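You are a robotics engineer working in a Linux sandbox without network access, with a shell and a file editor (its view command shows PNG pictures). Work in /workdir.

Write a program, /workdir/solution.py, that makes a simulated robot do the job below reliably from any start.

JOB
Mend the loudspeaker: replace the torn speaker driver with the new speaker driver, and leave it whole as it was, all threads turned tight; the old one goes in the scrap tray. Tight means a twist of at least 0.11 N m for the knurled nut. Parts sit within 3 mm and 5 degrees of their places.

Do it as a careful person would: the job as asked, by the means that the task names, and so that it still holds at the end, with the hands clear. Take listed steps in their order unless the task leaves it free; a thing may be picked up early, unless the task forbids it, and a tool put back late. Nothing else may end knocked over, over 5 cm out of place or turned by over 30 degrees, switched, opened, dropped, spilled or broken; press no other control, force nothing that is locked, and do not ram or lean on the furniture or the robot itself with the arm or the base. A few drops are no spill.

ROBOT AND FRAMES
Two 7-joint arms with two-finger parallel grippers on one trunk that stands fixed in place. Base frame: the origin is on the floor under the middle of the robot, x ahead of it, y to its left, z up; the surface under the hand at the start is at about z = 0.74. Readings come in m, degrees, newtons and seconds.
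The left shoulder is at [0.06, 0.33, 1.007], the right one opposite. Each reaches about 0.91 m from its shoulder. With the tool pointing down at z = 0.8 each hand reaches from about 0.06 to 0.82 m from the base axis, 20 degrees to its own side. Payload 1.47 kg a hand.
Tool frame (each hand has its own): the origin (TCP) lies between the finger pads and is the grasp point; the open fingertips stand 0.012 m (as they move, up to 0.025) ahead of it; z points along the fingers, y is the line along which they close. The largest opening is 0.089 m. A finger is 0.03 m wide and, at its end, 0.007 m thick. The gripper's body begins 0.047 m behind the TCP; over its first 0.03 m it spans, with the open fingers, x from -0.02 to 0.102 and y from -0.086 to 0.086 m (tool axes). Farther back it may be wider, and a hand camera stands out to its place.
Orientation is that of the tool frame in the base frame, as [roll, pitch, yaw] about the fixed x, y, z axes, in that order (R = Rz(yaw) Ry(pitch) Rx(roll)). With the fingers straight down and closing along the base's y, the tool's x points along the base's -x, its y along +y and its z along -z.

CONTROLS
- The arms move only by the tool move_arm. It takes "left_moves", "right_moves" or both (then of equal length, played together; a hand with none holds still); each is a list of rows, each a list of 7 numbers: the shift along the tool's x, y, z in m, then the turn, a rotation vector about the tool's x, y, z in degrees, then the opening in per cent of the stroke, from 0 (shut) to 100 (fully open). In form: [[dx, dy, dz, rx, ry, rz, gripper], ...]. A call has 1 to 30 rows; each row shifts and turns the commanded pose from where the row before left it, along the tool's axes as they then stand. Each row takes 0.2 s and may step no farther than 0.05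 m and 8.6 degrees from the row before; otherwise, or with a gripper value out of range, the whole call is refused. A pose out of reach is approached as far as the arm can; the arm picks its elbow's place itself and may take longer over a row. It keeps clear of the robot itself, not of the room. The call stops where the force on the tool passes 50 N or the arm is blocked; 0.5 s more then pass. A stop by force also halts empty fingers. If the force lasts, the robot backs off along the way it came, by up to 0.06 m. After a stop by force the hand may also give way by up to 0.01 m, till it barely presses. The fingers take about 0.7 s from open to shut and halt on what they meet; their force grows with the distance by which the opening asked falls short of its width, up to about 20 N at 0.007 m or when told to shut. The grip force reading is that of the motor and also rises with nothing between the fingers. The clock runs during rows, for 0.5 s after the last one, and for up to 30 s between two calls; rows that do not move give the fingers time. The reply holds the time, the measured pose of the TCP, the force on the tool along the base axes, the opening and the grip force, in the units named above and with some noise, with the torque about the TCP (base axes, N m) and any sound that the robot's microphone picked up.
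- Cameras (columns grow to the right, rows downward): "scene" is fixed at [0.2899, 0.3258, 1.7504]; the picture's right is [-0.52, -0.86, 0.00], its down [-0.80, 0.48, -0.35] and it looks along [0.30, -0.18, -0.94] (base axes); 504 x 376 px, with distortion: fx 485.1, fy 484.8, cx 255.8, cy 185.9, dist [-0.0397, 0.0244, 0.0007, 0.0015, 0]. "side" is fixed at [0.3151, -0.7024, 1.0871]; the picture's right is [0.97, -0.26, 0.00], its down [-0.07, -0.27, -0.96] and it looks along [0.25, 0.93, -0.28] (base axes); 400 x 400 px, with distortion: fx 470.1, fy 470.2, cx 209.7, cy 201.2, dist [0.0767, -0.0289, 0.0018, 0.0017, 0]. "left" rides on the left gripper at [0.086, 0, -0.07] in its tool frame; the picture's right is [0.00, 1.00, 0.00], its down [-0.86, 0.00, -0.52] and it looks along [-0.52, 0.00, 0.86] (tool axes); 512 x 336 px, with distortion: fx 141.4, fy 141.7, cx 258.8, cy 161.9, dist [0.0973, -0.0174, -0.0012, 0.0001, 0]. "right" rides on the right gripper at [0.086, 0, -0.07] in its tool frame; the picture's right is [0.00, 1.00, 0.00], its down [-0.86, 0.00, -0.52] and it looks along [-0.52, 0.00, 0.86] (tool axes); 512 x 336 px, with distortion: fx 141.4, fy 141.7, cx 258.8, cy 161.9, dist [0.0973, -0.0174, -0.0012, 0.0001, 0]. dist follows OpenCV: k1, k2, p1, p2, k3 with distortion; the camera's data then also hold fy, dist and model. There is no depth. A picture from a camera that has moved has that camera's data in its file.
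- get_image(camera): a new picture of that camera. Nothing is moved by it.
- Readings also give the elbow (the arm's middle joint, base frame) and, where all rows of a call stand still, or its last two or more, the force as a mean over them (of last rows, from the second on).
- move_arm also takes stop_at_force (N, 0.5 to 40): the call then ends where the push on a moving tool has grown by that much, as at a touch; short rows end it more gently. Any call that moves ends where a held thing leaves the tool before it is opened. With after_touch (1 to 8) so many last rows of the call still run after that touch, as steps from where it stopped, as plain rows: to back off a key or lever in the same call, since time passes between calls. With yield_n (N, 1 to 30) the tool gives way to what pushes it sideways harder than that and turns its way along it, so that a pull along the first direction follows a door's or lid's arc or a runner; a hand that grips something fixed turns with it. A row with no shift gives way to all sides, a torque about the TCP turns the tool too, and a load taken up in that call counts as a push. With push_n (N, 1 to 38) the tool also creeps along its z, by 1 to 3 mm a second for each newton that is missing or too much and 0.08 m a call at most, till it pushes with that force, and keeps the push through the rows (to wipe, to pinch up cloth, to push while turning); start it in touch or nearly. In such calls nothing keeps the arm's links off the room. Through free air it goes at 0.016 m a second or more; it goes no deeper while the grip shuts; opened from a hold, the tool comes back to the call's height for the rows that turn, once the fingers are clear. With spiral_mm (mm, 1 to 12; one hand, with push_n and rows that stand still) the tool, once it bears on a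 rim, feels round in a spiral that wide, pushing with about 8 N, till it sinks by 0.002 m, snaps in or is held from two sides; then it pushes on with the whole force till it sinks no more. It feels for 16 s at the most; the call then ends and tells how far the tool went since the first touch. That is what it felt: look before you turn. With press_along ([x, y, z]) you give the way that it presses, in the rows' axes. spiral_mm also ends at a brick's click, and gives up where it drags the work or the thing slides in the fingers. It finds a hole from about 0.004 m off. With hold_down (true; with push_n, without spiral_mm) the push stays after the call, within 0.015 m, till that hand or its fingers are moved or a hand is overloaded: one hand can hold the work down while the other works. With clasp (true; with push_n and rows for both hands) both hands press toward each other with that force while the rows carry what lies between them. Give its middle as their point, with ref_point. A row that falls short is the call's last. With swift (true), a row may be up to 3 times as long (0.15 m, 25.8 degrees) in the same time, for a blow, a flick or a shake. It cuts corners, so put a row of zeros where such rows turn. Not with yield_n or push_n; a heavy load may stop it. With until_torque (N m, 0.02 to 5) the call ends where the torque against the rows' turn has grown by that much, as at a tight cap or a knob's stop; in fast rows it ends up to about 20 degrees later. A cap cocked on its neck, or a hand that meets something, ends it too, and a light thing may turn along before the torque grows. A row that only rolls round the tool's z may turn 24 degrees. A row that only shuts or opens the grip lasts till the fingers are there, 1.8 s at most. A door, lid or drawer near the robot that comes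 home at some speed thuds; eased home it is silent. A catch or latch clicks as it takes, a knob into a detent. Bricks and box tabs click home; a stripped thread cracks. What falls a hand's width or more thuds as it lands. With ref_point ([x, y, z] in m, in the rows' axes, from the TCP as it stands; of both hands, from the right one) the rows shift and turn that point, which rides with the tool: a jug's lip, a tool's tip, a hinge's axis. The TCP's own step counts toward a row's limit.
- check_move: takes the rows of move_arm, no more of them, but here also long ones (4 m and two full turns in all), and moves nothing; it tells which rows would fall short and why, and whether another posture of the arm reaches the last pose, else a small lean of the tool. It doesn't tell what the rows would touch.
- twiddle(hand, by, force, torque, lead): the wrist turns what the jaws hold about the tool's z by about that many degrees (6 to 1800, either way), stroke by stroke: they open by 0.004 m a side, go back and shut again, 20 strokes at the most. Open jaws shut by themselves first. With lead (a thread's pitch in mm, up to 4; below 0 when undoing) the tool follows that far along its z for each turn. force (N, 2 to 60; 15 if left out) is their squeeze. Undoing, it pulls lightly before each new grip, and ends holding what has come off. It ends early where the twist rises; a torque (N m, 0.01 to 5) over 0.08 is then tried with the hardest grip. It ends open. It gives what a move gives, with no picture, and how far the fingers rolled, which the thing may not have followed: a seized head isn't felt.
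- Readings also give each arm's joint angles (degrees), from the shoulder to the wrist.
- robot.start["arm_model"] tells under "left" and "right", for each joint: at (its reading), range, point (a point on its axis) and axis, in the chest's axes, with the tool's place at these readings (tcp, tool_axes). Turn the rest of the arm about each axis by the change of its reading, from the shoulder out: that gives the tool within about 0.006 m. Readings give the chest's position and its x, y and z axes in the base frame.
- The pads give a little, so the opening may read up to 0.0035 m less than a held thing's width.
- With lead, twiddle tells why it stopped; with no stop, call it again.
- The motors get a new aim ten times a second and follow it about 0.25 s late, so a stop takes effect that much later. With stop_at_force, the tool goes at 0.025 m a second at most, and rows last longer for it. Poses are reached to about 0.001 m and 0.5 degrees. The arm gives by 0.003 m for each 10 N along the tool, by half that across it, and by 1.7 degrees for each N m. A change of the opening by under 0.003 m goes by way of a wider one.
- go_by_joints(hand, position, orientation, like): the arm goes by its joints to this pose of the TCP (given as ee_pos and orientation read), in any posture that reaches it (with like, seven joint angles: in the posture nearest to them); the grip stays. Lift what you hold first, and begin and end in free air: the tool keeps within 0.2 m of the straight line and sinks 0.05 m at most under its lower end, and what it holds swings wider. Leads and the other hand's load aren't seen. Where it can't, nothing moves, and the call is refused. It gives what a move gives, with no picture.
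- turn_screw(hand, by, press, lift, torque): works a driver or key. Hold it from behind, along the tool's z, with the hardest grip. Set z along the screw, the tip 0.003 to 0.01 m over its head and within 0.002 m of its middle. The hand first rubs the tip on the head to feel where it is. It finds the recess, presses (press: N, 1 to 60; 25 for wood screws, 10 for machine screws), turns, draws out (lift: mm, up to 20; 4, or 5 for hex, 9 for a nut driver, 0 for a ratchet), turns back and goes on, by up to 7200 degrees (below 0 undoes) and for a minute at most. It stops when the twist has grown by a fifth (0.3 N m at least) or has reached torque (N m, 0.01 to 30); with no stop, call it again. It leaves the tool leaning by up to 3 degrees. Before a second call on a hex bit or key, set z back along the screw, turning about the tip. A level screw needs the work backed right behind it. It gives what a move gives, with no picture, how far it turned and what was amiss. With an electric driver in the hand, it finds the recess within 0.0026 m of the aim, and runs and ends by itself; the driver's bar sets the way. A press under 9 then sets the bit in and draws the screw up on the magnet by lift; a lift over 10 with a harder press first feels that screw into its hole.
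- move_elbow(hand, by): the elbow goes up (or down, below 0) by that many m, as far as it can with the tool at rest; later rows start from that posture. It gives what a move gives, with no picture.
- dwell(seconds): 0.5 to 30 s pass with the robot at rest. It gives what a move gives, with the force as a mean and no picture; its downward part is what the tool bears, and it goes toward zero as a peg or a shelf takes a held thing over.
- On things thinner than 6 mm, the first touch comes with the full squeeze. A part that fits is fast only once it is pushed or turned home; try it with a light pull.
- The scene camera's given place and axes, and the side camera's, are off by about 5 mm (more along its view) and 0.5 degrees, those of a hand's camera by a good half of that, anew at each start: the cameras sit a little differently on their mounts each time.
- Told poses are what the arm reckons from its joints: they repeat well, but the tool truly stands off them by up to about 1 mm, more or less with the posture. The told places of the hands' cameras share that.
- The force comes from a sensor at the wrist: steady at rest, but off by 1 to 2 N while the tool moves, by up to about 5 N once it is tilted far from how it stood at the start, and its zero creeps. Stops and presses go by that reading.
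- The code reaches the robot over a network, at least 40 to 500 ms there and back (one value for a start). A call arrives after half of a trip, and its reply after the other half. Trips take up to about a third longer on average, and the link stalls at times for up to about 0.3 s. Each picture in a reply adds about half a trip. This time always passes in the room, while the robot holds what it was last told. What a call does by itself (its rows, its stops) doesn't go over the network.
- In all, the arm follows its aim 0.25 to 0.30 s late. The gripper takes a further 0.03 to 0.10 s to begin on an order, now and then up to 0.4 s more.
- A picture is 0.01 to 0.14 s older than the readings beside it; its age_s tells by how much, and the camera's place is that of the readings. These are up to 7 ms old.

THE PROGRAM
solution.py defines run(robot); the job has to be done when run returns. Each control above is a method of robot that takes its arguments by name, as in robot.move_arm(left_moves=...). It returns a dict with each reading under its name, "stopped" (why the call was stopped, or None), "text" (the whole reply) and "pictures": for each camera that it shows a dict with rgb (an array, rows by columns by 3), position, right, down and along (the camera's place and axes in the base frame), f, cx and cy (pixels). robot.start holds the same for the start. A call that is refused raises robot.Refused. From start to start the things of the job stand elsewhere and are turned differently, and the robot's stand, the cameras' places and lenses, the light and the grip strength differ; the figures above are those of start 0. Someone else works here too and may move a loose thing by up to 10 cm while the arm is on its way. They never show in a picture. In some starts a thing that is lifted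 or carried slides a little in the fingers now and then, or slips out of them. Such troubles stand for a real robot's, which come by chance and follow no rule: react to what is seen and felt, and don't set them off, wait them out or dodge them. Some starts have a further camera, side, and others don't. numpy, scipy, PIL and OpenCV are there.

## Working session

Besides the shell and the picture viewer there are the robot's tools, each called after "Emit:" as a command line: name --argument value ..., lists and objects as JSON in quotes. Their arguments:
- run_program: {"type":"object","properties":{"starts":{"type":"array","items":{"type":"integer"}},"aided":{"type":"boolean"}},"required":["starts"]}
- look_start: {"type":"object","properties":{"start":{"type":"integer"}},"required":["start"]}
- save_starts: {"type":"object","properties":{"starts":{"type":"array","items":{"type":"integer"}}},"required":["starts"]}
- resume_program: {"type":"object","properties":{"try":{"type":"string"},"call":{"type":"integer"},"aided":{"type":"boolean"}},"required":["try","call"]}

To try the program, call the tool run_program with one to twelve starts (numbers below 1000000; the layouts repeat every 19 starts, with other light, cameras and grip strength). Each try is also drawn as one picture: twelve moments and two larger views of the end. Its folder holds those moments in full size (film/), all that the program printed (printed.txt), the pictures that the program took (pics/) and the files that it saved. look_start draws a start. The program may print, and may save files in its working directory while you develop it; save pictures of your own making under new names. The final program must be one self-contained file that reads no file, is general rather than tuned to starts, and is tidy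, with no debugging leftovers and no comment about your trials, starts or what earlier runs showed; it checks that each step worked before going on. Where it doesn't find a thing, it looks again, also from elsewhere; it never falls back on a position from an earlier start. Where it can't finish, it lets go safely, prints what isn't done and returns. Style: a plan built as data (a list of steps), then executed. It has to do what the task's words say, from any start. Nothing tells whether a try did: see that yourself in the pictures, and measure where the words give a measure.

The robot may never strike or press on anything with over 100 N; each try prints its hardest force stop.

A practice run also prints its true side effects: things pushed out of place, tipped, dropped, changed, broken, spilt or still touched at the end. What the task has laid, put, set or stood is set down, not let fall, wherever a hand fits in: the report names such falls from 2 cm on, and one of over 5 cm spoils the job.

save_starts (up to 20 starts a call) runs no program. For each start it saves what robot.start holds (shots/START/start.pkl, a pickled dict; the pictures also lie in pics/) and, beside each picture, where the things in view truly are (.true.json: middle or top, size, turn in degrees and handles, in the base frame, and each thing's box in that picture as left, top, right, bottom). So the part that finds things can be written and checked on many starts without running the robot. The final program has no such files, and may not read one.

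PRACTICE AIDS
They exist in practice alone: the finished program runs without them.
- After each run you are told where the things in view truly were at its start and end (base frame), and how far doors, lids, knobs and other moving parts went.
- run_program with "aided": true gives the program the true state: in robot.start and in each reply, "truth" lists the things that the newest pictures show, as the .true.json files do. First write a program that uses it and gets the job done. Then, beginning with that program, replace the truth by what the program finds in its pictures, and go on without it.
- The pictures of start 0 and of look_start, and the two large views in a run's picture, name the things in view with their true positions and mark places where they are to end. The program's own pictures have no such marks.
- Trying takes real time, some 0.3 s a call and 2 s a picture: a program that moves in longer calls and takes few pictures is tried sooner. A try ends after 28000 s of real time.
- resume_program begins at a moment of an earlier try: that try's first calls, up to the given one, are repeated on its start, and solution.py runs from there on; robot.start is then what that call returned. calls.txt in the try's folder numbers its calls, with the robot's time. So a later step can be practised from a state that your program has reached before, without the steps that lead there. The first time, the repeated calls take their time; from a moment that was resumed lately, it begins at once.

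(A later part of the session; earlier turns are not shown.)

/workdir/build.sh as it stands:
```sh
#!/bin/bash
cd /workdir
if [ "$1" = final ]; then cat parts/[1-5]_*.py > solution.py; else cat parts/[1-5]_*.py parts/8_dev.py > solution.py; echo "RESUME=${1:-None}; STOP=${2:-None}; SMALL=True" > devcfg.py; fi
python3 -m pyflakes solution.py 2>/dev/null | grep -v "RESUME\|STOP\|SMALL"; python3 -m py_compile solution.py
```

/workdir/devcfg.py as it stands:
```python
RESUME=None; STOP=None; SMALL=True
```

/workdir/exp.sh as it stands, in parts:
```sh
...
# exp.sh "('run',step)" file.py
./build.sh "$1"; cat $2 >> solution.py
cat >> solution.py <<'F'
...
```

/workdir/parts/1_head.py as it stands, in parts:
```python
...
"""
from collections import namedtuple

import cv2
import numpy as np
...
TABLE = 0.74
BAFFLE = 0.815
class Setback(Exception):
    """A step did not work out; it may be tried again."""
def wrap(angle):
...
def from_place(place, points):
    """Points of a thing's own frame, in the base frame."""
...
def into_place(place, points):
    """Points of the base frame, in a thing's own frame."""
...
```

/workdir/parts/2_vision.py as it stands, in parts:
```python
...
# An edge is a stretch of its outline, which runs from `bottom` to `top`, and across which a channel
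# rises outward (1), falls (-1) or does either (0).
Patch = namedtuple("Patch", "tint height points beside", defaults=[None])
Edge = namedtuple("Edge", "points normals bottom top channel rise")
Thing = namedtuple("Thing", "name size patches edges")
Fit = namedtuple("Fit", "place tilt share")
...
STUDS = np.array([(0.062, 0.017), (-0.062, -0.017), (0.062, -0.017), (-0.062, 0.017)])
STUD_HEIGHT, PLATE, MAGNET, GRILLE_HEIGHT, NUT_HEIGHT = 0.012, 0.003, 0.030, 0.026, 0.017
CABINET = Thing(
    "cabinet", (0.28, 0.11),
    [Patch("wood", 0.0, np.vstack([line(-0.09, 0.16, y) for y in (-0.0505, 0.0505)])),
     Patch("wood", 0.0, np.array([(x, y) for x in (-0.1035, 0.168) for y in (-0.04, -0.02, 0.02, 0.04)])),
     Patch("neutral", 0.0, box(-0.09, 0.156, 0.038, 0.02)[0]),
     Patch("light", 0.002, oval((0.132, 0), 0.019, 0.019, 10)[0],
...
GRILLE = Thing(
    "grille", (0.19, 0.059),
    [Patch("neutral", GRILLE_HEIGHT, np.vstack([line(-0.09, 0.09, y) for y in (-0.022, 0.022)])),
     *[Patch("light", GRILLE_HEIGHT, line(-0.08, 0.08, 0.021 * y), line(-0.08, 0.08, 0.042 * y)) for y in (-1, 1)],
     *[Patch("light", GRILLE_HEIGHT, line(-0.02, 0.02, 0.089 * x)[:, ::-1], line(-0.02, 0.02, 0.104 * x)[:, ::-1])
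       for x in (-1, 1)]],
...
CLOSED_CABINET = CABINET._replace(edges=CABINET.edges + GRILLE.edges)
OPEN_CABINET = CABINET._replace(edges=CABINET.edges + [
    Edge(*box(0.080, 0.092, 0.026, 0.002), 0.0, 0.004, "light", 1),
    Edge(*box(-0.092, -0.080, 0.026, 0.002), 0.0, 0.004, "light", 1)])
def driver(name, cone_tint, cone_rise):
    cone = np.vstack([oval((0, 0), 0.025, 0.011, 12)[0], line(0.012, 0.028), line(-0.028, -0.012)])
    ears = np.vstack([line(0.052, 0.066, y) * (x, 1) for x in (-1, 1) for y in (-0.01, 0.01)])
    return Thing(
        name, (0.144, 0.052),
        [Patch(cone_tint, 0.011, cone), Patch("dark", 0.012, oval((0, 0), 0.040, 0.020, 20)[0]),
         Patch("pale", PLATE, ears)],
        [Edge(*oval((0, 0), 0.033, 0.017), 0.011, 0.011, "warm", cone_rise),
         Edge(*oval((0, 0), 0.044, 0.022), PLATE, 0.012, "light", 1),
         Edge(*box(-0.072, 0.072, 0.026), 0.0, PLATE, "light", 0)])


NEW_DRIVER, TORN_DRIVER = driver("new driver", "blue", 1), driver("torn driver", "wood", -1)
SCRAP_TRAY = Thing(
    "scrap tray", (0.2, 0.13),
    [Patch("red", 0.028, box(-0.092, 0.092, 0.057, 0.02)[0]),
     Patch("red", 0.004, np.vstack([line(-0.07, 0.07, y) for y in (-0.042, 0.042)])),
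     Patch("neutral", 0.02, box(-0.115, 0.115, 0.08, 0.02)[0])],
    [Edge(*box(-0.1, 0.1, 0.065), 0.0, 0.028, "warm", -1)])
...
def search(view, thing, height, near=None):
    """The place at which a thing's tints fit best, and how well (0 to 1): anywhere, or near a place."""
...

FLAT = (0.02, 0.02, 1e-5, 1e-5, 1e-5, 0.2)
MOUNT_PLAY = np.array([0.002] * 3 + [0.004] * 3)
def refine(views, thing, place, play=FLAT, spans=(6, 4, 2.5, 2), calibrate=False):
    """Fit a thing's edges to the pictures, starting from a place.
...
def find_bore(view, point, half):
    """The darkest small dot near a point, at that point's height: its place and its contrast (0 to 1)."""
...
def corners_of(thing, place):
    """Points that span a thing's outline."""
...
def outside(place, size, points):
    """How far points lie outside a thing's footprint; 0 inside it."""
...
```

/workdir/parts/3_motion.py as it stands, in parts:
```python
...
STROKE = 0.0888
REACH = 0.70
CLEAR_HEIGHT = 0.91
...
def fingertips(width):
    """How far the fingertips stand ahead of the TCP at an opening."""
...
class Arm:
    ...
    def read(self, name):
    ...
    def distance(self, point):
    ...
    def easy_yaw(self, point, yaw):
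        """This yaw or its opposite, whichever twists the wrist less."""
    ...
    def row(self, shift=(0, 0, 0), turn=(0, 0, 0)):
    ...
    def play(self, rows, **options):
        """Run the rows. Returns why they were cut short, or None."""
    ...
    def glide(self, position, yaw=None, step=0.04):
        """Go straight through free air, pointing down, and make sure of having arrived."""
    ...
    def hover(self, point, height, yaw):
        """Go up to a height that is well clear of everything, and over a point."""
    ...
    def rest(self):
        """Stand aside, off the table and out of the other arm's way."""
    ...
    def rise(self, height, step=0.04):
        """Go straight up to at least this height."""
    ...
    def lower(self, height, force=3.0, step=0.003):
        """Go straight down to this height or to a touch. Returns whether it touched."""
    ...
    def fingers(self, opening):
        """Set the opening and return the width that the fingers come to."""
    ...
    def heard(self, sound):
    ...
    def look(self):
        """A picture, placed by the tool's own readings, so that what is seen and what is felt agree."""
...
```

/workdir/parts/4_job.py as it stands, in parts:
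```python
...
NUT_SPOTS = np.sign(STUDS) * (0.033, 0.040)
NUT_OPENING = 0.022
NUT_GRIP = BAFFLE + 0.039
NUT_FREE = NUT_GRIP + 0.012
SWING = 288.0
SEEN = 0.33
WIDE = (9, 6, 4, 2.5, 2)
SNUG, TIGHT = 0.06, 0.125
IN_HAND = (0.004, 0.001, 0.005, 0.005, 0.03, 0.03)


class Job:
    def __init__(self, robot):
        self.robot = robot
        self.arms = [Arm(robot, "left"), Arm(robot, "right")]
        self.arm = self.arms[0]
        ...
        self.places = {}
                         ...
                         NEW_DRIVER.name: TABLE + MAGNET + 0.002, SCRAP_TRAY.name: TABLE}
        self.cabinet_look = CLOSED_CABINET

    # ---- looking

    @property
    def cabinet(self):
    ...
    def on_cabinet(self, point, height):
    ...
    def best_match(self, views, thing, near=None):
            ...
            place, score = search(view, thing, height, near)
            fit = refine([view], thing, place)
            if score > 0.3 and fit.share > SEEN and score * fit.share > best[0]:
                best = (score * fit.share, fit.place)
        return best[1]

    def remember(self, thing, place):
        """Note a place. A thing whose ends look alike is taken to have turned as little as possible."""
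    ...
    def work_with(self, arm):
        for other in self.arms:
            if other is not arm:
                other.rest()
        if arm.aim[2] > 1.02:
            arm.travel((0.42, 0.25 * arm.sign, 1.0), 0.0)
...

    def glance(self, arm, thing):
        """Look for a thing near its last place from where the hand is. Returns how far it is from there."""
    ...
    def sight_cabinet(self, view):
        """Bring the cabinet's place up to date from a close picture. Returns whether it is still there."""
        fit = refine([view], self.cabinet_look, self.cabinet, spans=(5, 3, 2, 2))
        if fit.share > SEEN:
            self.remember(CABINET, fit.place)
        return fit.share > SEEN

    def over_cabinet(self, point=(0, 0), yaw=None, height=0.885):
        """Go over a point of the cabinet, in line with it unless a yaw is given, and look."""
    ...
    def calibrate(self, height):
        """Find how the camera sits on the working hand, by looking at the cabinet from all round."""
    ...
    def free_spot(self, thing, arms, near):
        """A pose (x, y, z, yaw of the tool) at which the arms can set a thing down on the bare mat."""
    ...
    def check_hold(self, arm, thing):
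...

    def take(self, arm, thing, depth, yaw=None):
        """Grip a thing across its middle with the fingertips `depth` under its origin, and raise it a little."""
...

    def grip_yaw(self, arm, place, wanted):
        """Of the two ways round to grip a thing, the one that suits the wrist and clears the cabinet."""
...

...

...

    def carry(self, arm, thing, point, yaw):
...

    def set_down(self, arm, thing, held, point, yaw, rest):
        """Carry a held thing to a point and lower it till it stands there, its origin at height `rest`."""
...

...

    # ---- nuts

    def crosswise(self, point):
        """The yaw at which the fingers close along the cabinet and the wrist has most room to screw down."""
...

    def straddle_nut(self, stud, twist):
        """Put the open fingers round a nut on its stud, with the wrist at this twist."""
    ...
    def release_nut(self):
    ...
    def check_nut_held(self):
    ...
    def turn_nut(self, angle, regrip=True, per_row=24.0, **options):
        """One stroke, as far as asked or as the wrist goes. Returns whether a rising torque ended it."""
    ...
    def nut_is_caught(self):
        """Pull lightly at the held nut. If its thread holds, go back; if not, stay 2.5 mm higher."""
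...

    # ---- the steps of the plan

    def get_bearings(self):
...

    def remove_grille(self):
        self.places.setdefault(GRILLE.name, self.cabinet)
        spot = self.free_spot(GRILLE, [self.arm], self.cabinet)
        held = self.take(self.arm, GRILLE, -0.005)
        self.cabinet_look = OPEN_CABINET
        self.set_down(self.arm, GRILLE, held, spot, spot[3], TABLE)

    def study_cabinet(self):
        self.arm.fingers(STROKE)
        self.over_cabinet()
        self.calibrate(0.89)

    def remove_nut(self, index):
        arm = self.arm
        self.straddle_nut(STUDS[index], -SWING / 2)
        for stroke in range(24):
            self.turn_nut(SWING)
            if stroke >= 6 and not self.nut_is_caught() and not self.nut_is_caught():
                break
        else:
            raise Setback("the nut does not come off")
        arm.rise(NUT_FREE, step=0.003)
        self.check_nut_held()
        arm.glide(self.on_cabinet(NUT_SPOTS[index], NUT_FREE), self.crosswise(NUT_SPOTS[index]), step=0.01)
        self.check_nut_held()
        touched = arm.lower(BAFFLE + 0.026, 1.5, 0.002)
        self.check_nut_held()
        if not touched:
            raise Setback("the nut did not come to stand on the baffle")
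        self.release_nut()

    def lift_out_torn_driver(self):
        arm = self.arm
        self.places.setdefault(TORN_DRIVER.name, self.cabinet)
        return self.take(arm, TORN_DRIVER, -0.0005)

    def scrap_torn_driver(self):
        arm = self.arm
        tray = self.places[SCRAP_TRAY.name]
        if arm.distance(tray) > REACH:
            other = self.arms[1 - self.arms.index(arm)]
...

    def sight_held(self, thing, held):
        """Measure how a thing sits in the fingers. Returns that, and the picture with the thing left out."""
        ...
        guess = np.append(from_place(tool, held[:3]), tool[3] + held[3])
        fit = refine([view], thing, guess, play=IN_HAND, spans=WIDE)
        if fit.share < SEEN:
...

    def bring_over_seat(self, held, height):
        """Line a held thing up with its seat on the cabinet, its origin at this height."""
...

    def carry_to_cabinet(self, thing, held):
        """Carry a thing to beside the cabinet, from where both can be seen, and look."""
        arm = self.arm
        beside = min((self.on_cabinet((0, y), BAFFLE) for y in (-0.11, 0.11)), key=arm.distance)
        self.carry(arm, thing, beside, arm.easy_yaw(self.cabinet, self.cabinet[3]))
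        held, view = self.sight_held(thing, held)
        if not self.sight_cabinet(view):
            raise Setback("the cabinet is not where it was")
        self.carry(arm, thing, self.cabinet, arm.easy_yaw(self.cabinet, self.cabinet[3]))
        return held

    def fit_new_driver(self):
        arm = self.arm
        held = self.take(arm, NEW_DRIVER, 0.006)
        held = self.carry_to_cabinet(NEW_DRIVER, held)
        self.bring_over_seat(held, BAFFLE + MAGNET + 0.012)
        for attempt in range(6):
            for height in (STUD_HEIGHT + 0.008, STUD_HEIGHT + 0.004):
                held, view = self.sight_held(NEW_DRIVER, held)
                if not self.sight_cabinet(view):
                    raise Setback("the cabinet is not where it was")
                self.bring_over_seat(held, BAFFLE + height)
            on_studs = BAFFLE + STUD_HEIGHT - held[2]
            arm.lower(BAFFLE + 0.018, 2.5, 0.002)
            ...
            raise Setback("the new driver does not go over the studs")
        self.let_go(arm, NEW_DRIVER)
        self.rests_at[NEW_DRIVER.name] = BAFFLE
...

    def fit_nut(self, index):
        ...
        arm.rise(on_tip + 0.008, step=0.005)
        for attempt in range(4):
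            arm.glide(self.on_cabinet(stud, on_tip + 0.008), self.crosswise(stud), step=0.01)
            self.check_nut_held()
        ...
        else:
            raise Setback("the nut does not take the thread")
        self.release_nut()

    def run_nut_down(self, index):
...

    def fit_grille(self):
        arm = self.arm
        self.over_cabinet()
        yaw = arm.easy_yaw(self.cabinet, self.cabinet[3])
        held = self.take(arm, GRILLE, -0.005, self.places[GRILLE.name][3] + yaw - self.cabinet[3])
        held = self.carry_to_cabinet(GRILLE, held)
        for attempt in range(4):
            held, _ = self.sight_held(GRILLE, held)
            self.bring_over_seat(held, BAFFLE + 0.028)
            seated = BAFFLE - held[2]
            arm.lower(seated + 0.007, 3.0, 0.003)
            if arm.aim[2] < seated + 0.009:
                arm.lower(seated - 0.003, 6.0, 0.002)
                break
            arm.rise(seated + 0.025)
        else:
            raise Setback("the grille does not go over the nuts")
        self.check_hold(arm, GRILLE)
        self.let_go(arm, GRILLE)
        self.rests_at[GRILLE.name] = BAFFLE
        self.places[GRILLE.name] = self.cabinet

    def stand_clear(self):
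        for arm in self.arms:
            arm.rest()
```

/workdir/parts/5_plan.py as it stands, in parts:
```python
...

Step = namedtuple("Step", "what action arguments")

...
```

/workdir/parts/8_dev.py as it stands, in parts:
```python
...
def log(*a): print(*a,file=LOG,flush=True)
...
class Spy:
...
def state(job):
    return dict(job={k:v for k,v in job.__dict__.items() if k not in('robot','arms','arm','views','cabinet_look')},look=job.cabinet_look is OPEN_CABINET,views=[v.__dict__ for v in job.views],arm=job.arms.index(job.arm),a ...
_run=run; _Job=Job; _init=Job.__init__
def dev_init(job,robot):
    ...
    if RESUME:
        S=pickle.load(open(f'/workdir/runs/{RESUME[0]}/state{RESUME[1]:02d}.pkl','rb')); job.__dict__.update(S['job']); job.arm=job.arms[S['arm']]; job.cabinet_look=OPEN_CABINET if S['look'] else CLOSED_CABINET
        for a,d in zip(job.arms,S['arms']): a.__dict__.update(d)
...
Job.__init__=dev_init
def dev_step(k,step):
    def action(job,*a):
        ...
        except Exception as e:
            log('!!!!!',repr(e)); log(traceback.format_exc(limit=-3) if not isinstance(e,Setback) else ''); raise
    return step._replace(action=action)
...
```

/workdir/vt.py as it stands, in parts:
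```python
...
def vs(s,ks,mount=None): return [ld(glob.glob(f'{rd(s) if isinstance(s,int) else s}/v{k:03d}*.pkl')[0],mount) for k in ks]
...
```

```bash
cd /workdir && python3 - <<'E'
def sub(f,a,b,n=1):
    s=open(f).read(); assert s.count(a)>=1,(f,a); open(f,'w').write(s.replace(a,b) if n==0 else s.replace(a,b,n))
def between(f,a,b,new):
    s=open(f).read(); i=s.index(a); j=s.index(b,i) if b else len(s); open(f,'w').write(s[:i]+new+s[j:])
V='parts/2_vision.py'; M='parts/3_motion.py'; J='parts/4_job.py'; D='parts/8_dev.py'; P='parts/5_plan.py'
sub(V,'''# rises outward (1), falls (-1) or does either (0).
''','''# rises outward (1), falls (-1) or does either (0). A thing's foot is how far it reaches under its origin.
''')
sub(V,'"name size patches edges"','"name size foot patches edges"')
sub(V,'"cabinet", (0.28, 0.11),','"cabinet", (0.28, 0.11), BAFFLE - TABLE,')
sub(V,'"grille", (0.19, 0.059),','"grille", (0.19, 0.059), 0.0,')
sub(V,'name, (0.144, 0.052),','name, (0.144, 0.052), MAGNET,')
sub(V,'"scrap tray", (0.2, 0.13),','"scrap tray", (0.2, 0.13), 0.0,')

sub(J,'''SEEN = 0.33
WIDE = (9, 6, 4, 2.5, 2)
''','''SEEN, PLAINLY_SEEN = 0.33, 0.55
WIDE, VERY_WIDE = (9, 6, 4, 2.5, 2), (24, 16, 10, 6, 4, 2.5, 2)
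''')
sub(J,'''IN_HAND = (0.004, 0.001, 0.005, 0.005, 0.03, 0.03)
''','''IN_HAND = (0.004, 0.001, 0.005, 0.005, 0.03, 0.03)
ON_SEAT = (0.003, 0.003, 0.005, 0.01, 0.03, 0.03)
TRAY_FLOOR = TABLE + 0.004
''')
sub(J,'''        self.cabinet_look = CLOSED_CABINET

''','''        self.cabinet_look = CLOSED_CABINET
        self.carried = None
        self.nuts = ["on its stud"] * len(STUDS)

''')
sub(J,'''        if fit.share > SEEN:
            self.remember(CABINET, fit.place)
        return fit.share > SEEN
''','''        if fit.share > PLAINLY_SEEN:
            self.remember(CABINET, fit.place)
        return fit.share > PLAINLY_SEEN
''')
between(J,'    def take(self, arm','    def grip_yaw','''    def take(self, arm, thing, yaw=None):
        """Grip a thing across its middle and raise it a little. Returns its place in the tool's level frame."""
        width = thing.size[1]
        arm.fingers(width + 0.024)
        for _ in range(4):
            place = self.spot(arm, thing)
            tool_yaw = self.grip_yaw(arm, place, yaw)
            arm.hover(place, place[2] + 0.075, tool_yaw)
            fit = refine([arm.look()], thing, place, spans=WIDE)
            shift = into_place(place, fit.place[:3])
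            if fit.share > SEEN and np.linalg.norm(shift) < 0.012:
                place = self.remember(thing, np.append(from_place(place, shift * (0.5, 1, 1)), fit.place[3]))
                break
        else:
            raise Setback(f"the {thing.name} does not stay put")
        tool_yaw += wrap(2 * (place[3] - tool_yaw)) / 2
        tips = place[2] + (-0.006 if thing.foot else 0.005)
        if place[2] >= BAFFLE:
            tips = max(tips, BAFFLE + 0.0005)
        grip = tips + fingertips(width)
        held = np.array([0, 0, place[2] - grip, wrap(place[3] - tool_yaw)])
        arm.glide([*place[:2], grip + 0.035], tool_yaw)
        if arm.lower(grip, 4.0, 0.005):
            raise Setback(f"the fingers struck something beside the {thing.name}")
        self.carried = (thing, held)
        arm.fingers(0.0)
        self.check_hold(arm, thing)
        arm.rise(grip + 0.015, step=0.005)
        self.check_hold(arm, thing)
        return held

''')
between(J,'    def set_down(self','    # ---- nuts','''    def set_down(self, arm, thing, held, point, yaw, surface):
        """Carry a held thing to a point and lower it till it stands on the surface there."""
        self.carry(arm, thing, point, yaw)
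        grip = surface + thing.foot - held[2]
        arm.glide([*point[:2], grip + 0.035], yaw)
        self.check_hold(arm, thing)
        touched = arm.lower(grip - 0.006, 2.5, 0.004)
        self.check_hold(arm, thing)
        if not touched or arm.aim[2] > grip + 0.016:
            raise Setback(f"the {thing.name} does not come to rest where it should")
        self.let_go(arm, thing, np.array([*point[:2], surface + thing.foot, yaw + held[3]]))

    def let_go(self, arm, thing, place):
        arm.fingers(thing.size[1] + 0.016)
        self.carried = None
        self.places[thing.name], self.rests_at[thing.name] = place, place[2]
        arm.rise(arm.aim[2] + 0.05)

    def other_arm(self, arm):
        return self.arms[1 - self.arms.index(arm)]

    def hand_over(self, thing, arm):
        """Have the other arm put a thing on the mat where this one can reach it."""
        other = self.other_arm(arm)
        spot = self.free_spot(thing, [other, arm], self.places[thing.name])
        self.set_down(other, thing, self.take(other, thing), spot, spot[3], TABLE)

''')
sub(J,'''        for other in self.arms:
            if other is not arm:
                other.rest()
''','''        self.other_arm(arm).rest()
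''')
sub(J,'''    # ---- the steps of the plan
''','''    def park_nut(self, index):
        """Stand the held nut on the baffle, beside the driver."""
        arm = self.arm
        arm.rise(NUT_FREE, step=0.003)
        self.check_nut_held()
        arm.glide(self.on_cabinet(NUT_SPOTS[index], NUT_FREE), self.crosswise(NUT_SPOTS[index]), step=0.01)
        self.check_nut_held()
        touched = arm.lower(BAFFLE + 0.026, 1.5, 0.002)
        self.check_nut_held()
        if not touched:
            raise Setback("the nut did not come to stand on the baffle")
        self.nuts[index] = "parked"
        self.release_nut()

    # ---- after a setback

    def empty_hands(self):
        """Put down whatever is held, open the fingers and draw the hands up."""
        for arm in self.arms:
            width = arm.read("grip_width") if arm.opening == 0 else 0.0
            if self.carried and width > 0.035:
                thing, held = self.carried
                spot = self.free_spot(thing, [arm], arm.aim)
                self.set_down(arm, thing, held, spot, spot[3], TABLE)
            elif "in the hand" in self.nuts and arm is self.arm:
                index = self.nuts.index("in the hand")
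                if width < 0.009:
                    self.nuts[index] = "lost"
                elif self.nut_is_caught():
                    self.nuts[index] = "on its stud"
                else:
                    self.park_nut(index)
            if arm.opening == 0:
                arm.fingers(min(STROKE, width + 0.012))
            arm.rise(CLEAR_HEIGHT)

    def recover(self):
        self.empty_hands()
        if CABINET.name in self.places:
            self.arm.aim_is_sure = False
            self.spot(self.arm, CABINET)

    def give_up(self):
        """Leave everything at rest and the hands clear."""
        try:
            self.empty_hands()
        except Setback:
            for arm in self.arms:
                if arm.opening == 0:
                    arm.lower(TABLE + fingertips(0.0))
                    arm.fingers(min(STROKE, arm.read("grip_width") + 0.012))
        self.stand_clear()

    # ---- the steps of the plan
''')
between(J,'    def remove_grille(self','    def sight_held','''    def remove_grille(self):
        self.places.setdefault(GRILLE.name, self.cabinet)
        if self.rests_at[GRILLE.name] == TABLE:
            return
        self.cabinet_look = CABINET
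        spot = self.free_spot(GRILLE, [self.arm], self.cabinet)
        self.set_down(self.arm, GRILLE, self.take(self.arm, GRILLE), spot, spot[3], TABLE)

    def study_cabinet(self):
        self.cabinet_look = OPEN_CABINET
        self.arm.fingers(STROKE)
        self.over_cabinet()
        self.calibrate(0.89)

    def remove_nut(self, index):
        if self.nuts[index] == "parked":
            return
        self.straddle_nut(STUDS[index], -SWING / 2)
        self.nuts[index] = "in the hand"
        for stroke in range(24):
            self.turn_nut(SWING)
            if stroke >= 6 and not self.nut_is_caught() and not self.nut_is_caught():
                return self.park_nut(index)
        raise Setback("the nut does not come off")

    def scrap_torn_driver(self):
        torn = self.places.setdefault(TORN_DRIVER.name, self.cabinet)
        arm = self.arm
        if arm.distance(self.places[SCRAP_TRAY.name]) > REACH:
            arm = self.other_arm(arm)
            if torn[2] >= BAFFLE or arm.distance(torn) > REACH:
                self.hand_over(TORN_DRIVER, arm)
        tray = self.spot(arm, SCRAP_TRAY)
        self.set_down(arm, TORN_DRIVER, self.take(arm, TORN_DRIVER), tray, arm.easy_yaw(tray, tray[3]), TRAY_FLOOR)
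        tray = self.spot(arm, SCRAP_TRAY)
        if self.glance(arm, TORN_DRIVER) == np.inf:
            self.spot(arm, TORN_DRIVER)
        if outside(tray, SCRAP_TRAY.size, corners_of(TORN_DRIVER, self.places[TORN_DRIVER.name])).max() > 0:
            raise Setback("the torn driver is not in the scrap tray")

''')
sub(J,'play=IN_HAND, spans=WIDE)','play=IN_HAND, spans=VERY_WIDE)')
between(J,'    def carry_to_cabinet','    def fit_new_driver','''    def carry_to_cabinet(self, thing, held):
        """Carry a thing to beside the cabinet, from where both can be seen, look, and go on over the seat."""
        arm = self.arm
        yaw = arm.easy_yaw(self.cabinet, self.cabinet[3])
        for beside in sorted((self.on_cabinet((0, y), BAFFLE) for y in (-0.11, 0.11)), key=arm.distance):
            self.carry(arm, thing, beside, yaw)
            held, view = self.sight_held(thing, held)
            if self.sight_cabinet(view):
                self.carry(arm, thing, self.cabinet, yaw)
                return held
        raise Setback("the cabinet is not where it was")

    def check_seated(self, thing):
        """Look whether a thing that has been let go lies flat in its place on the cabinet."""
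        arm = self.arm
        arm.hover(self.cabinet, 0.89, arm.yaw)
        view = arm.look()
        self.sight_cabinet(view)
        fit = refine([view], thing, self.cabinet, play=ON_SEAT, spans=VERY_WIDE)
        if fit.share < SEEN or np.linalg.norm(fit.place[:3] - self.cabinet[:3]) > 0.003 or fit.tilt > 2:
            raise Setback(f"the {thing.name} does not lie flat in its place")

''')
sub(J,'self.take(arm, NEW_DRIVER, 0.006)','self.take(arm, NEW_DRIVER)')
between(J,'        self.let_go(arm, NEW_DRIVER)','        for attempt in range(4):\n            arm.glide(self.on_cabinet(stud','''        self.let_go(arm, NEW_DRIVER, self.cabinet)
        self.check_seated(NEW_DRIVER)

    def fit_nut(self, index):
        if self.nuts[index] == "on its stud":
            return
        arm, stud = self.arm, STUDS[index]
        arm.fingers(NUT_OPENING + 0.004)
        view = self.over_cabinet(NUT_SPOTS[index], self.crosswise(NUT_SPOTS[index]))
        spot, contrast = find_bore(view, self.on_cabinet(NUT_SPOTS[index], BAFFLE + NUT_HEIGHT), 0.007)
        if contrast < 0.3:
            raise Setback("the nut is not where it was put")
        grip = BAFFLE + 0.032
        arm.glide([*spot[:2], grip + 0.018])
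        if arm.lower(grip):
            grip = arm.aim[2] + 0.001
            if grip > NUT_GRIP + 0.0005:
                raise Setback("the fingers struck something beside the nut")
            arm.rise(grip)
        self.nuts[index] = "in the hand"
        arm.fingers(0.0)
        self.check_nut_held()
        on_tip = grip + STUD_HEIGHT
        arm.rise(on_tip + 0.008, step=0.005)
''')
sub(J,'''            raise Setback("the nut does not take the thread")
''','''            raise Setback("the nut does not take the thread")
        self.nuts[index] = "on its stud"
''')
between(J,'    def fit_grille','    def stand_clear','''    def fit_grille(self):
        arm = self.arm
        turn = arm.easy_yaw(self.cabinet, self.cabinet[3]) - self.cabinet[3]
        held = self.take(arm, GRILLE, self.places[GRILLE.name][3] + turn)
        self.cabinet_look = OPEN_CABINET
        held = self.carry_to_cabinet(GRILLE, held)
        for attempt in range(4):
            held, _ = self.sight_held(GRILLE, held)
            self.bring_over_seat(held, BAFFLE + 0.028)
            seated = BAFFLE - held[2]
            arm.lower(seated + 0.007, 3.0, 0.003)
            if arm.aim[2] < seated + 0.009:
                arm.lower(seated - 0.003, 6.0, 0.002)
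                if not arm.heard("snap"):
                    arm.play([arm.row()] * 3, push_n=6, spiral_mm=2 + attempt)
                if arm.heard("snap") or arm.aim[2] < seated + 0.001:
                    break
            self.check_hold(arm, GRILLE)
            arm.rise(seated + 0.028)
        else:
            raise Setback("the grille does not snap into its place")
        self.let_go(arm, GRILLE, self.cabinet)
        self.cabinet_look = CABINET
        self.check_seated(GRILLE)

''')
between(P,'Step = named',None,'''# After a step that is not vital has failed, the rest is still worth doing.
Step = namedtuple("Step", "what action arguments vital", defaults=[(), True])
TRIES = 4

PLAN = [
    Step("find the loudspeaker, the new driver and the scrap tray", Job.get_bearings),
    Step("take the grille off", Job.remove_grille),
    Step("measure the open cabinet", Job.study_cabinet),
    *[Step(f"take nut {index + 1} off", Job.remove_nut, (index,)) for index in range(4)],
    Step("put the torn driver in the scrap tray", Job.scrap_torn_driver),
    Step("put the new driver in", Job.fit_new_driver),
    *[step for index in range(4) for step in (
        Step(f"put nut {index + 1} on", Job.fit_nut, (index,)),
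        Step(f"screw nut {index + 1} down", Job.run_nut_down, (index,)))],
    *[Step(f"turn nut {index + 1} tight", Job.tighten_nut, (index,), vital=False) for index in range(4)],
    Step("put the grille back", Job.fit_grille),
    Step("take the hands away", Job.stand_clear),
]


def carry_out(job, step):
    """Try a step a few times. Returns whether it worked."""
    for _ in range(TRIES):
        try:
            if job.in_trouble:
                job.recover()
            step.action(job, *step.arguments)
            return True
        except (Setback, job.robot.Refused) as trouble:
            print(f"Setback while trying to {step.what}: {trouble}.")
            job.in_trouble = True
    return False


def run(robot):
    job, undone = Job(robot), []
    for number, step in enumerate(PLAN):
        if carry_out(job, step):
            continue
        undone += PLAN[number:] if step.vital else [step]
        if step.vital:
            job.give_up()
            break
    print("Not done: " + "; ".join(step.what for step in undone) if undone else "The loudspeaker is mended.")
''')
sub(J,'''        self.carried = None
        self.nuts''','''        self.carried, self.in_trouble = None, False
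        self.nuts''')
sub(J,'''            self.spot(self.arm, CABINET)

    def give_up''','''            self.spot(self.arm, CABINET)
        self.in_trouble = False

    def give_up''')
sub(J,'''        try:
            self.empty_hands()
        except Setback:
            for arm in self.arms:
                if arm.opening == 0:
                    arm.lower(TABLE + fingertips(0.0))
                    arm.fingers(min(STROKE, arm.read("grip_width") + 0.012))
        self.stand_clear()
''','''        troubles = (Setback, self.robot.Refused)
        with suppress(*troubles):
            self.empty_hands()
        for arm in self.arms:
            with suppress(*troubles):
                if arm.opening == 0:
                    arm.lower(TABLE + fingertips(0.0))
                    arm.fingers(min(STROKE, arm.read("grip_width") + 0.012))
                arm.rest()
''')
sub('parts/1_head.py','from collections import namedtuple\n','from collections import namedtuple\nfrom contextlib import suppress\n')
sub(D,"look=job.cabinet_look is OPEN_CABINET","look=[CABINET,OPEN_CABINET,CLOSED_CABINET].index(job.cabinet_look) if False else [job.cabinet_look is t for t in(CLOSED_CABINET,OPEN_CABINET,CABINET)].index(True)")
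sub(D,"OPEN_CABINET if S['look'] else CLOSED_CABINET","(CLOSED_CABINET,OPEN_CABINET,CABINET)[S['look']]")
sub(D,"log('!!!!!',repr(e));","log('!!!!!',repr(e)); dev_pics(job);")
sub(D,"def dev_step(k,step):","def dev_pics(job):\n    if DEBUGPICS: job.arm.look(); job.robot.get_image(camera='scene')\ndef dev_step(k,step):")
sub('build.sh','SMALL=True','SMALL=True; DEBUGPICS=True')
E
./build.sh; cat > t12.py <<'E'
from vt import *
for run,k in (('024_start8',24),('024_start0',26),('024_start3',26)):
    v=vs('runs/'+run,[k])[0]; t=v.truth['scrap tray'][0]; near=np.array([*t['centre'][:2],TABLE,t['yaw']])
    p,s=search(v,SCRAP_TRAY,TABLE,near); print(run,v.d['side'],t['centre'],t['yaw'],p,s,refine([v],SCRAP_TRAY,p))
E
python3 t12.py; cat t7.py | head -30
```

```text
024_start8 left [0.601, -0.059, 0.754] -89.0 [  0.6   -0.06   0.74 -93.  ] 0.6214755773544312 Fit(place=array([  0.6 ,  -0.06,   0.74, -89.18]), tilt=np.float64(8.537736462515939e-07), share=np.float64(0.8996492298307153))
024_start0 right [0.593, -0.145, 0.754] -104.0 [   0.59   -0.14    0.74 -104.  ] 0.6332177519798279 Fit(place=array([   0.59,   -0.14,    0.74, -104.36]), tilt=np.float64(0.0), share=np.float64(0.42872212176009644))
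024_start3 right [0.617, -0.114, 0.754] -107.0 [   0.62   -0.11    0.74 -107.  ] 0.591798722743988 Fit(place=array([   0.62,   -0.11,    0.74, -107.74]), tilt=np.float64(0.0), share=np.float64(0.44375))
from vt import *
from multiprocessing import Pool
def one(s):
    V=vs(s,[1,2,3,4]); T={}
    for v in V: T.update(v.truth)
    out=[]
    for th,nm,h in ((CABINET,'loudspeaker cabinet',BAFFLE),(NEW_DRIVER,'new speaker driver',0.772),(SCRAP_TRAY,'scrap tray',TABLE)):
        t=T[nm][0]; p=np.array([*t['centre'][:2],h,t['yaw']])
        if th is CABINET: p[:3]=from_place(p,(-0.032,0,0))
        o=[]
        for v in V:
            q,sc=search(v,th,h)
            if sc>0.25:
                f=refine([v],th,q); e=1000*np.linalg.norm((f.place-p)[:2])
                o.append(f"{'' if e<16 else 'X'}{sc:.2f}/{f.share:.2f}/{e:.0f}")
        out.append(' '.join(o))
    return f"{s} "+' | '.join(out)
with Pool(6) as P: print('\n'.join(P.map(one,range(19))))
```

```bash
cd /workdir && sed -i 's/^FLAT = (0.02, 0.02, 1e-5, 1e-5, 1e-5, 0.2)/FLAT = (0.02, 0.02, 1e-5, 1e-5, 1e-5, 0.2)\nLEVEL = (0.02, 0.02, 0.002, 1e-5, 1e-5, 0.2)/' parts/2_vision.py && sed -i 's/refine(\[v\],SCRAP_TRAY,p)/refine([v],SCRAP_TRAY,p,LEVEL)/' t12.py && python3 t12.py && sed -i 's/f=refine(\[v\],th,q)/f=refine([v],th,q,LEVEL)/; s/Pool(6)/Pool(2)/' t7.py && time python3 t7.py
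```

```text
024_start8 left [0.601, -0.059, 0.754] -89.0 [  0.6   -0.06   0.74 -93.  ] 0.6214755773544312 Fit(place=array([  0.6 ,  -0.06,   0.74, -89.17]), tilt=np.float64(0.0), share=np.float64(0.9502821412231204))
024_start0 right [0.593, -0.145, 0.754] -104.0 [   0.59   -0.14    0.74 -104.  ] 0.6332177519798279 Fit(place=array([   0.59,   -0.14,    0.74, -104.43]), tilt=np.float64(0.0), share=np.float64(0.9381777108433735))
024_start3 right [0.617, -0.114, 0.754] -107.0 [   0.62   -0.11    0.74 -107.  ] 0.591798722743988 Fit(place=array([   0.62,   -0.12,    0.73, -107.34]), tilt=np.float64(8.537736462515939e-07), share=np.float64(0.9428411095077762))
0 0.60/0.89/5 0.98/0.90/5 | 0.75/0.70/7 0.92/0.80/5 0.96/0.96/3 | 0.98/0.84/4 1.00/0.48/9
1 0.34/0.75/2 0.93/0.92/3 | 0.72/0.78/4 0.91/0.90/4 0.84/0.92/3 | 0.92/0.95/4 0.92/0.76/5
2 0.65/0.86/3 0.82/0.99/12 | 0.80/0.79/3 0.96/0.86/4 0.94/0.86/12 | 1.00/0.73/2 1.00/0.82/13
3 0.57/0.90/1 0.84/0.90/13 | X0.33/0.20/206 0.96/0.87/3 0.96/0.94/8 | 0.83/0.72/5 0.37/0.92/3 0.97/0.49/15
4 0.60/0.76/5 0.97/0.67/1 | 0.58/0.73/8 0.92/0.77/5 0.94/0.91/6 | 0.91/0.98/3 0.33/0.96/4 1.00/0.78/5
5 0.46/0.91/1 0.73/0.87/8 | 0.57/0.85/1 0.95/0.94/1 0.94/0.96/9 | 0.75/0.98/4 0.53/0.97/1 1.00/0.71/8
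6 0.59/0.82/4 0.97/0.99/12 | 0.45/0.74/3 0.91/0.79/2 0.96/0.97/12 | 0.94/0.72/4 X1.00/0.89/17
7 0.38/0.80/4 0.79/0.82/6 | 0.94/0.83/2 0.96/0.94/7 | 0.39/0.92/1 0.64/0.78/2 1.00/0.72/8
8 0.38/0.76/1 1.01/0.99/9 | 0.58/0.80/5 0.82/0.80/3 0.96/0.94/8 | 0.48/0.82/2 0.64/0.94/0 0.97/0.74/10
9 0.64/0.87/8 0.82/0.88/10 | 0.54/0.85/10 0.93/0.93/8 0.94/0.92/9 | 1.00/0.94/1 1.00/0.96/14
10 0.52/0.89/5 1.02/0.59/6 | 0.91/0.74/4 X0.34/0.17/263 0.76/0.99/8 | 1.00/0.76/1 1.00/0.48/4
11 0.61/0.81/3 0.92/0.82/7 | 0.65/0.89/5 0.96/0.90/4 0.98/0.92/3 | 1.00/0.75/3 1.00/0.72/5
12 0.57/0.81/3 0.79/0.88/12 | 0.72/0.73/2 0.97/0.73/2 0.94/0.88/12 | 1.00/0.95/3 1.00/0.99/10
13 0.59/0.94/1 0.91/0.94/9 | 0.61/0.70/1 0.91/0.92/1 0.95/0.95/10 | 0.89/0.99/1 0.93/0.74/12
14 0.46/0.86/3 0.52/0.88/10 | X0.32/0.21/175 0.94/0.91/4 0.89/0.73/16 | 1.00/0.98/2 1.00/0.96/5
15 0.46/0.79/2 0.91/0.99/8 | 0.46/0.82/3 0.93/0.91/1 0.94/0.95/7 | 0.99/0.80/6 1.00/0.99/10
16 0.69/0.88/2 0.90/0.82/9 | X0.37/0.19/198 0.98/0.92/1 0.94/0.82/11 | 1.00/0.98/4 1.00/0.73/8
17 0.65/0.86/1 0.88/0.99/8 | X0.30/0.22/24 0.99/0.90/1 0.96/0.93/5 | 0.86/0.74/6 0.33/0.88/2 1.00/0.98/7
18 0.67/0.87/1 0.73/0.88/7 | 0.75/0.82/3 0.54/0.94/2 0.96/0.93/8 | 1.00/0.77/3 1.00/0.98/11
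real	0m36.471s
user	1m4.657s
sys	0m3.417s
```

```bash
cd /workdir && python3 - <<'E'
def sub(f,a,b,n=1):
    s=open(f).read(); assert s.count(a)>=1,(f,a); open(f,'w').write(s.replace(a,b) if n==0 else s.replace(a,b,n))
J='parts/4_job.py'
sub(J,'''            fit = refine([view], thing, place)
            if score > 0.3 and fit.share > SEEN and score * fit.share > best[0]:
                best = (score * fit.share, fit.place)
''','''            fit = refine([view], thing, place, LEVEL)
            if score > 0.3 and fit.share > SEEN and score * fit.share > best[0]:
                best = (score * fit.share, np.array([*fit.place[:2], height, fit.place[3]]))
''')
sub(J,'''            fit = refine([arm.look()], thing, place, spans=WIDE)
            shift = into_place(place, fit.place[:3])
''','''            fit = refine([arm.look()], thing, place, LEVEL, WIDE)
            shift = into_place(place, fit.place[:3]) * (1, 1, 0)
''')
E
./build.sh
```

```text
(no output)
```

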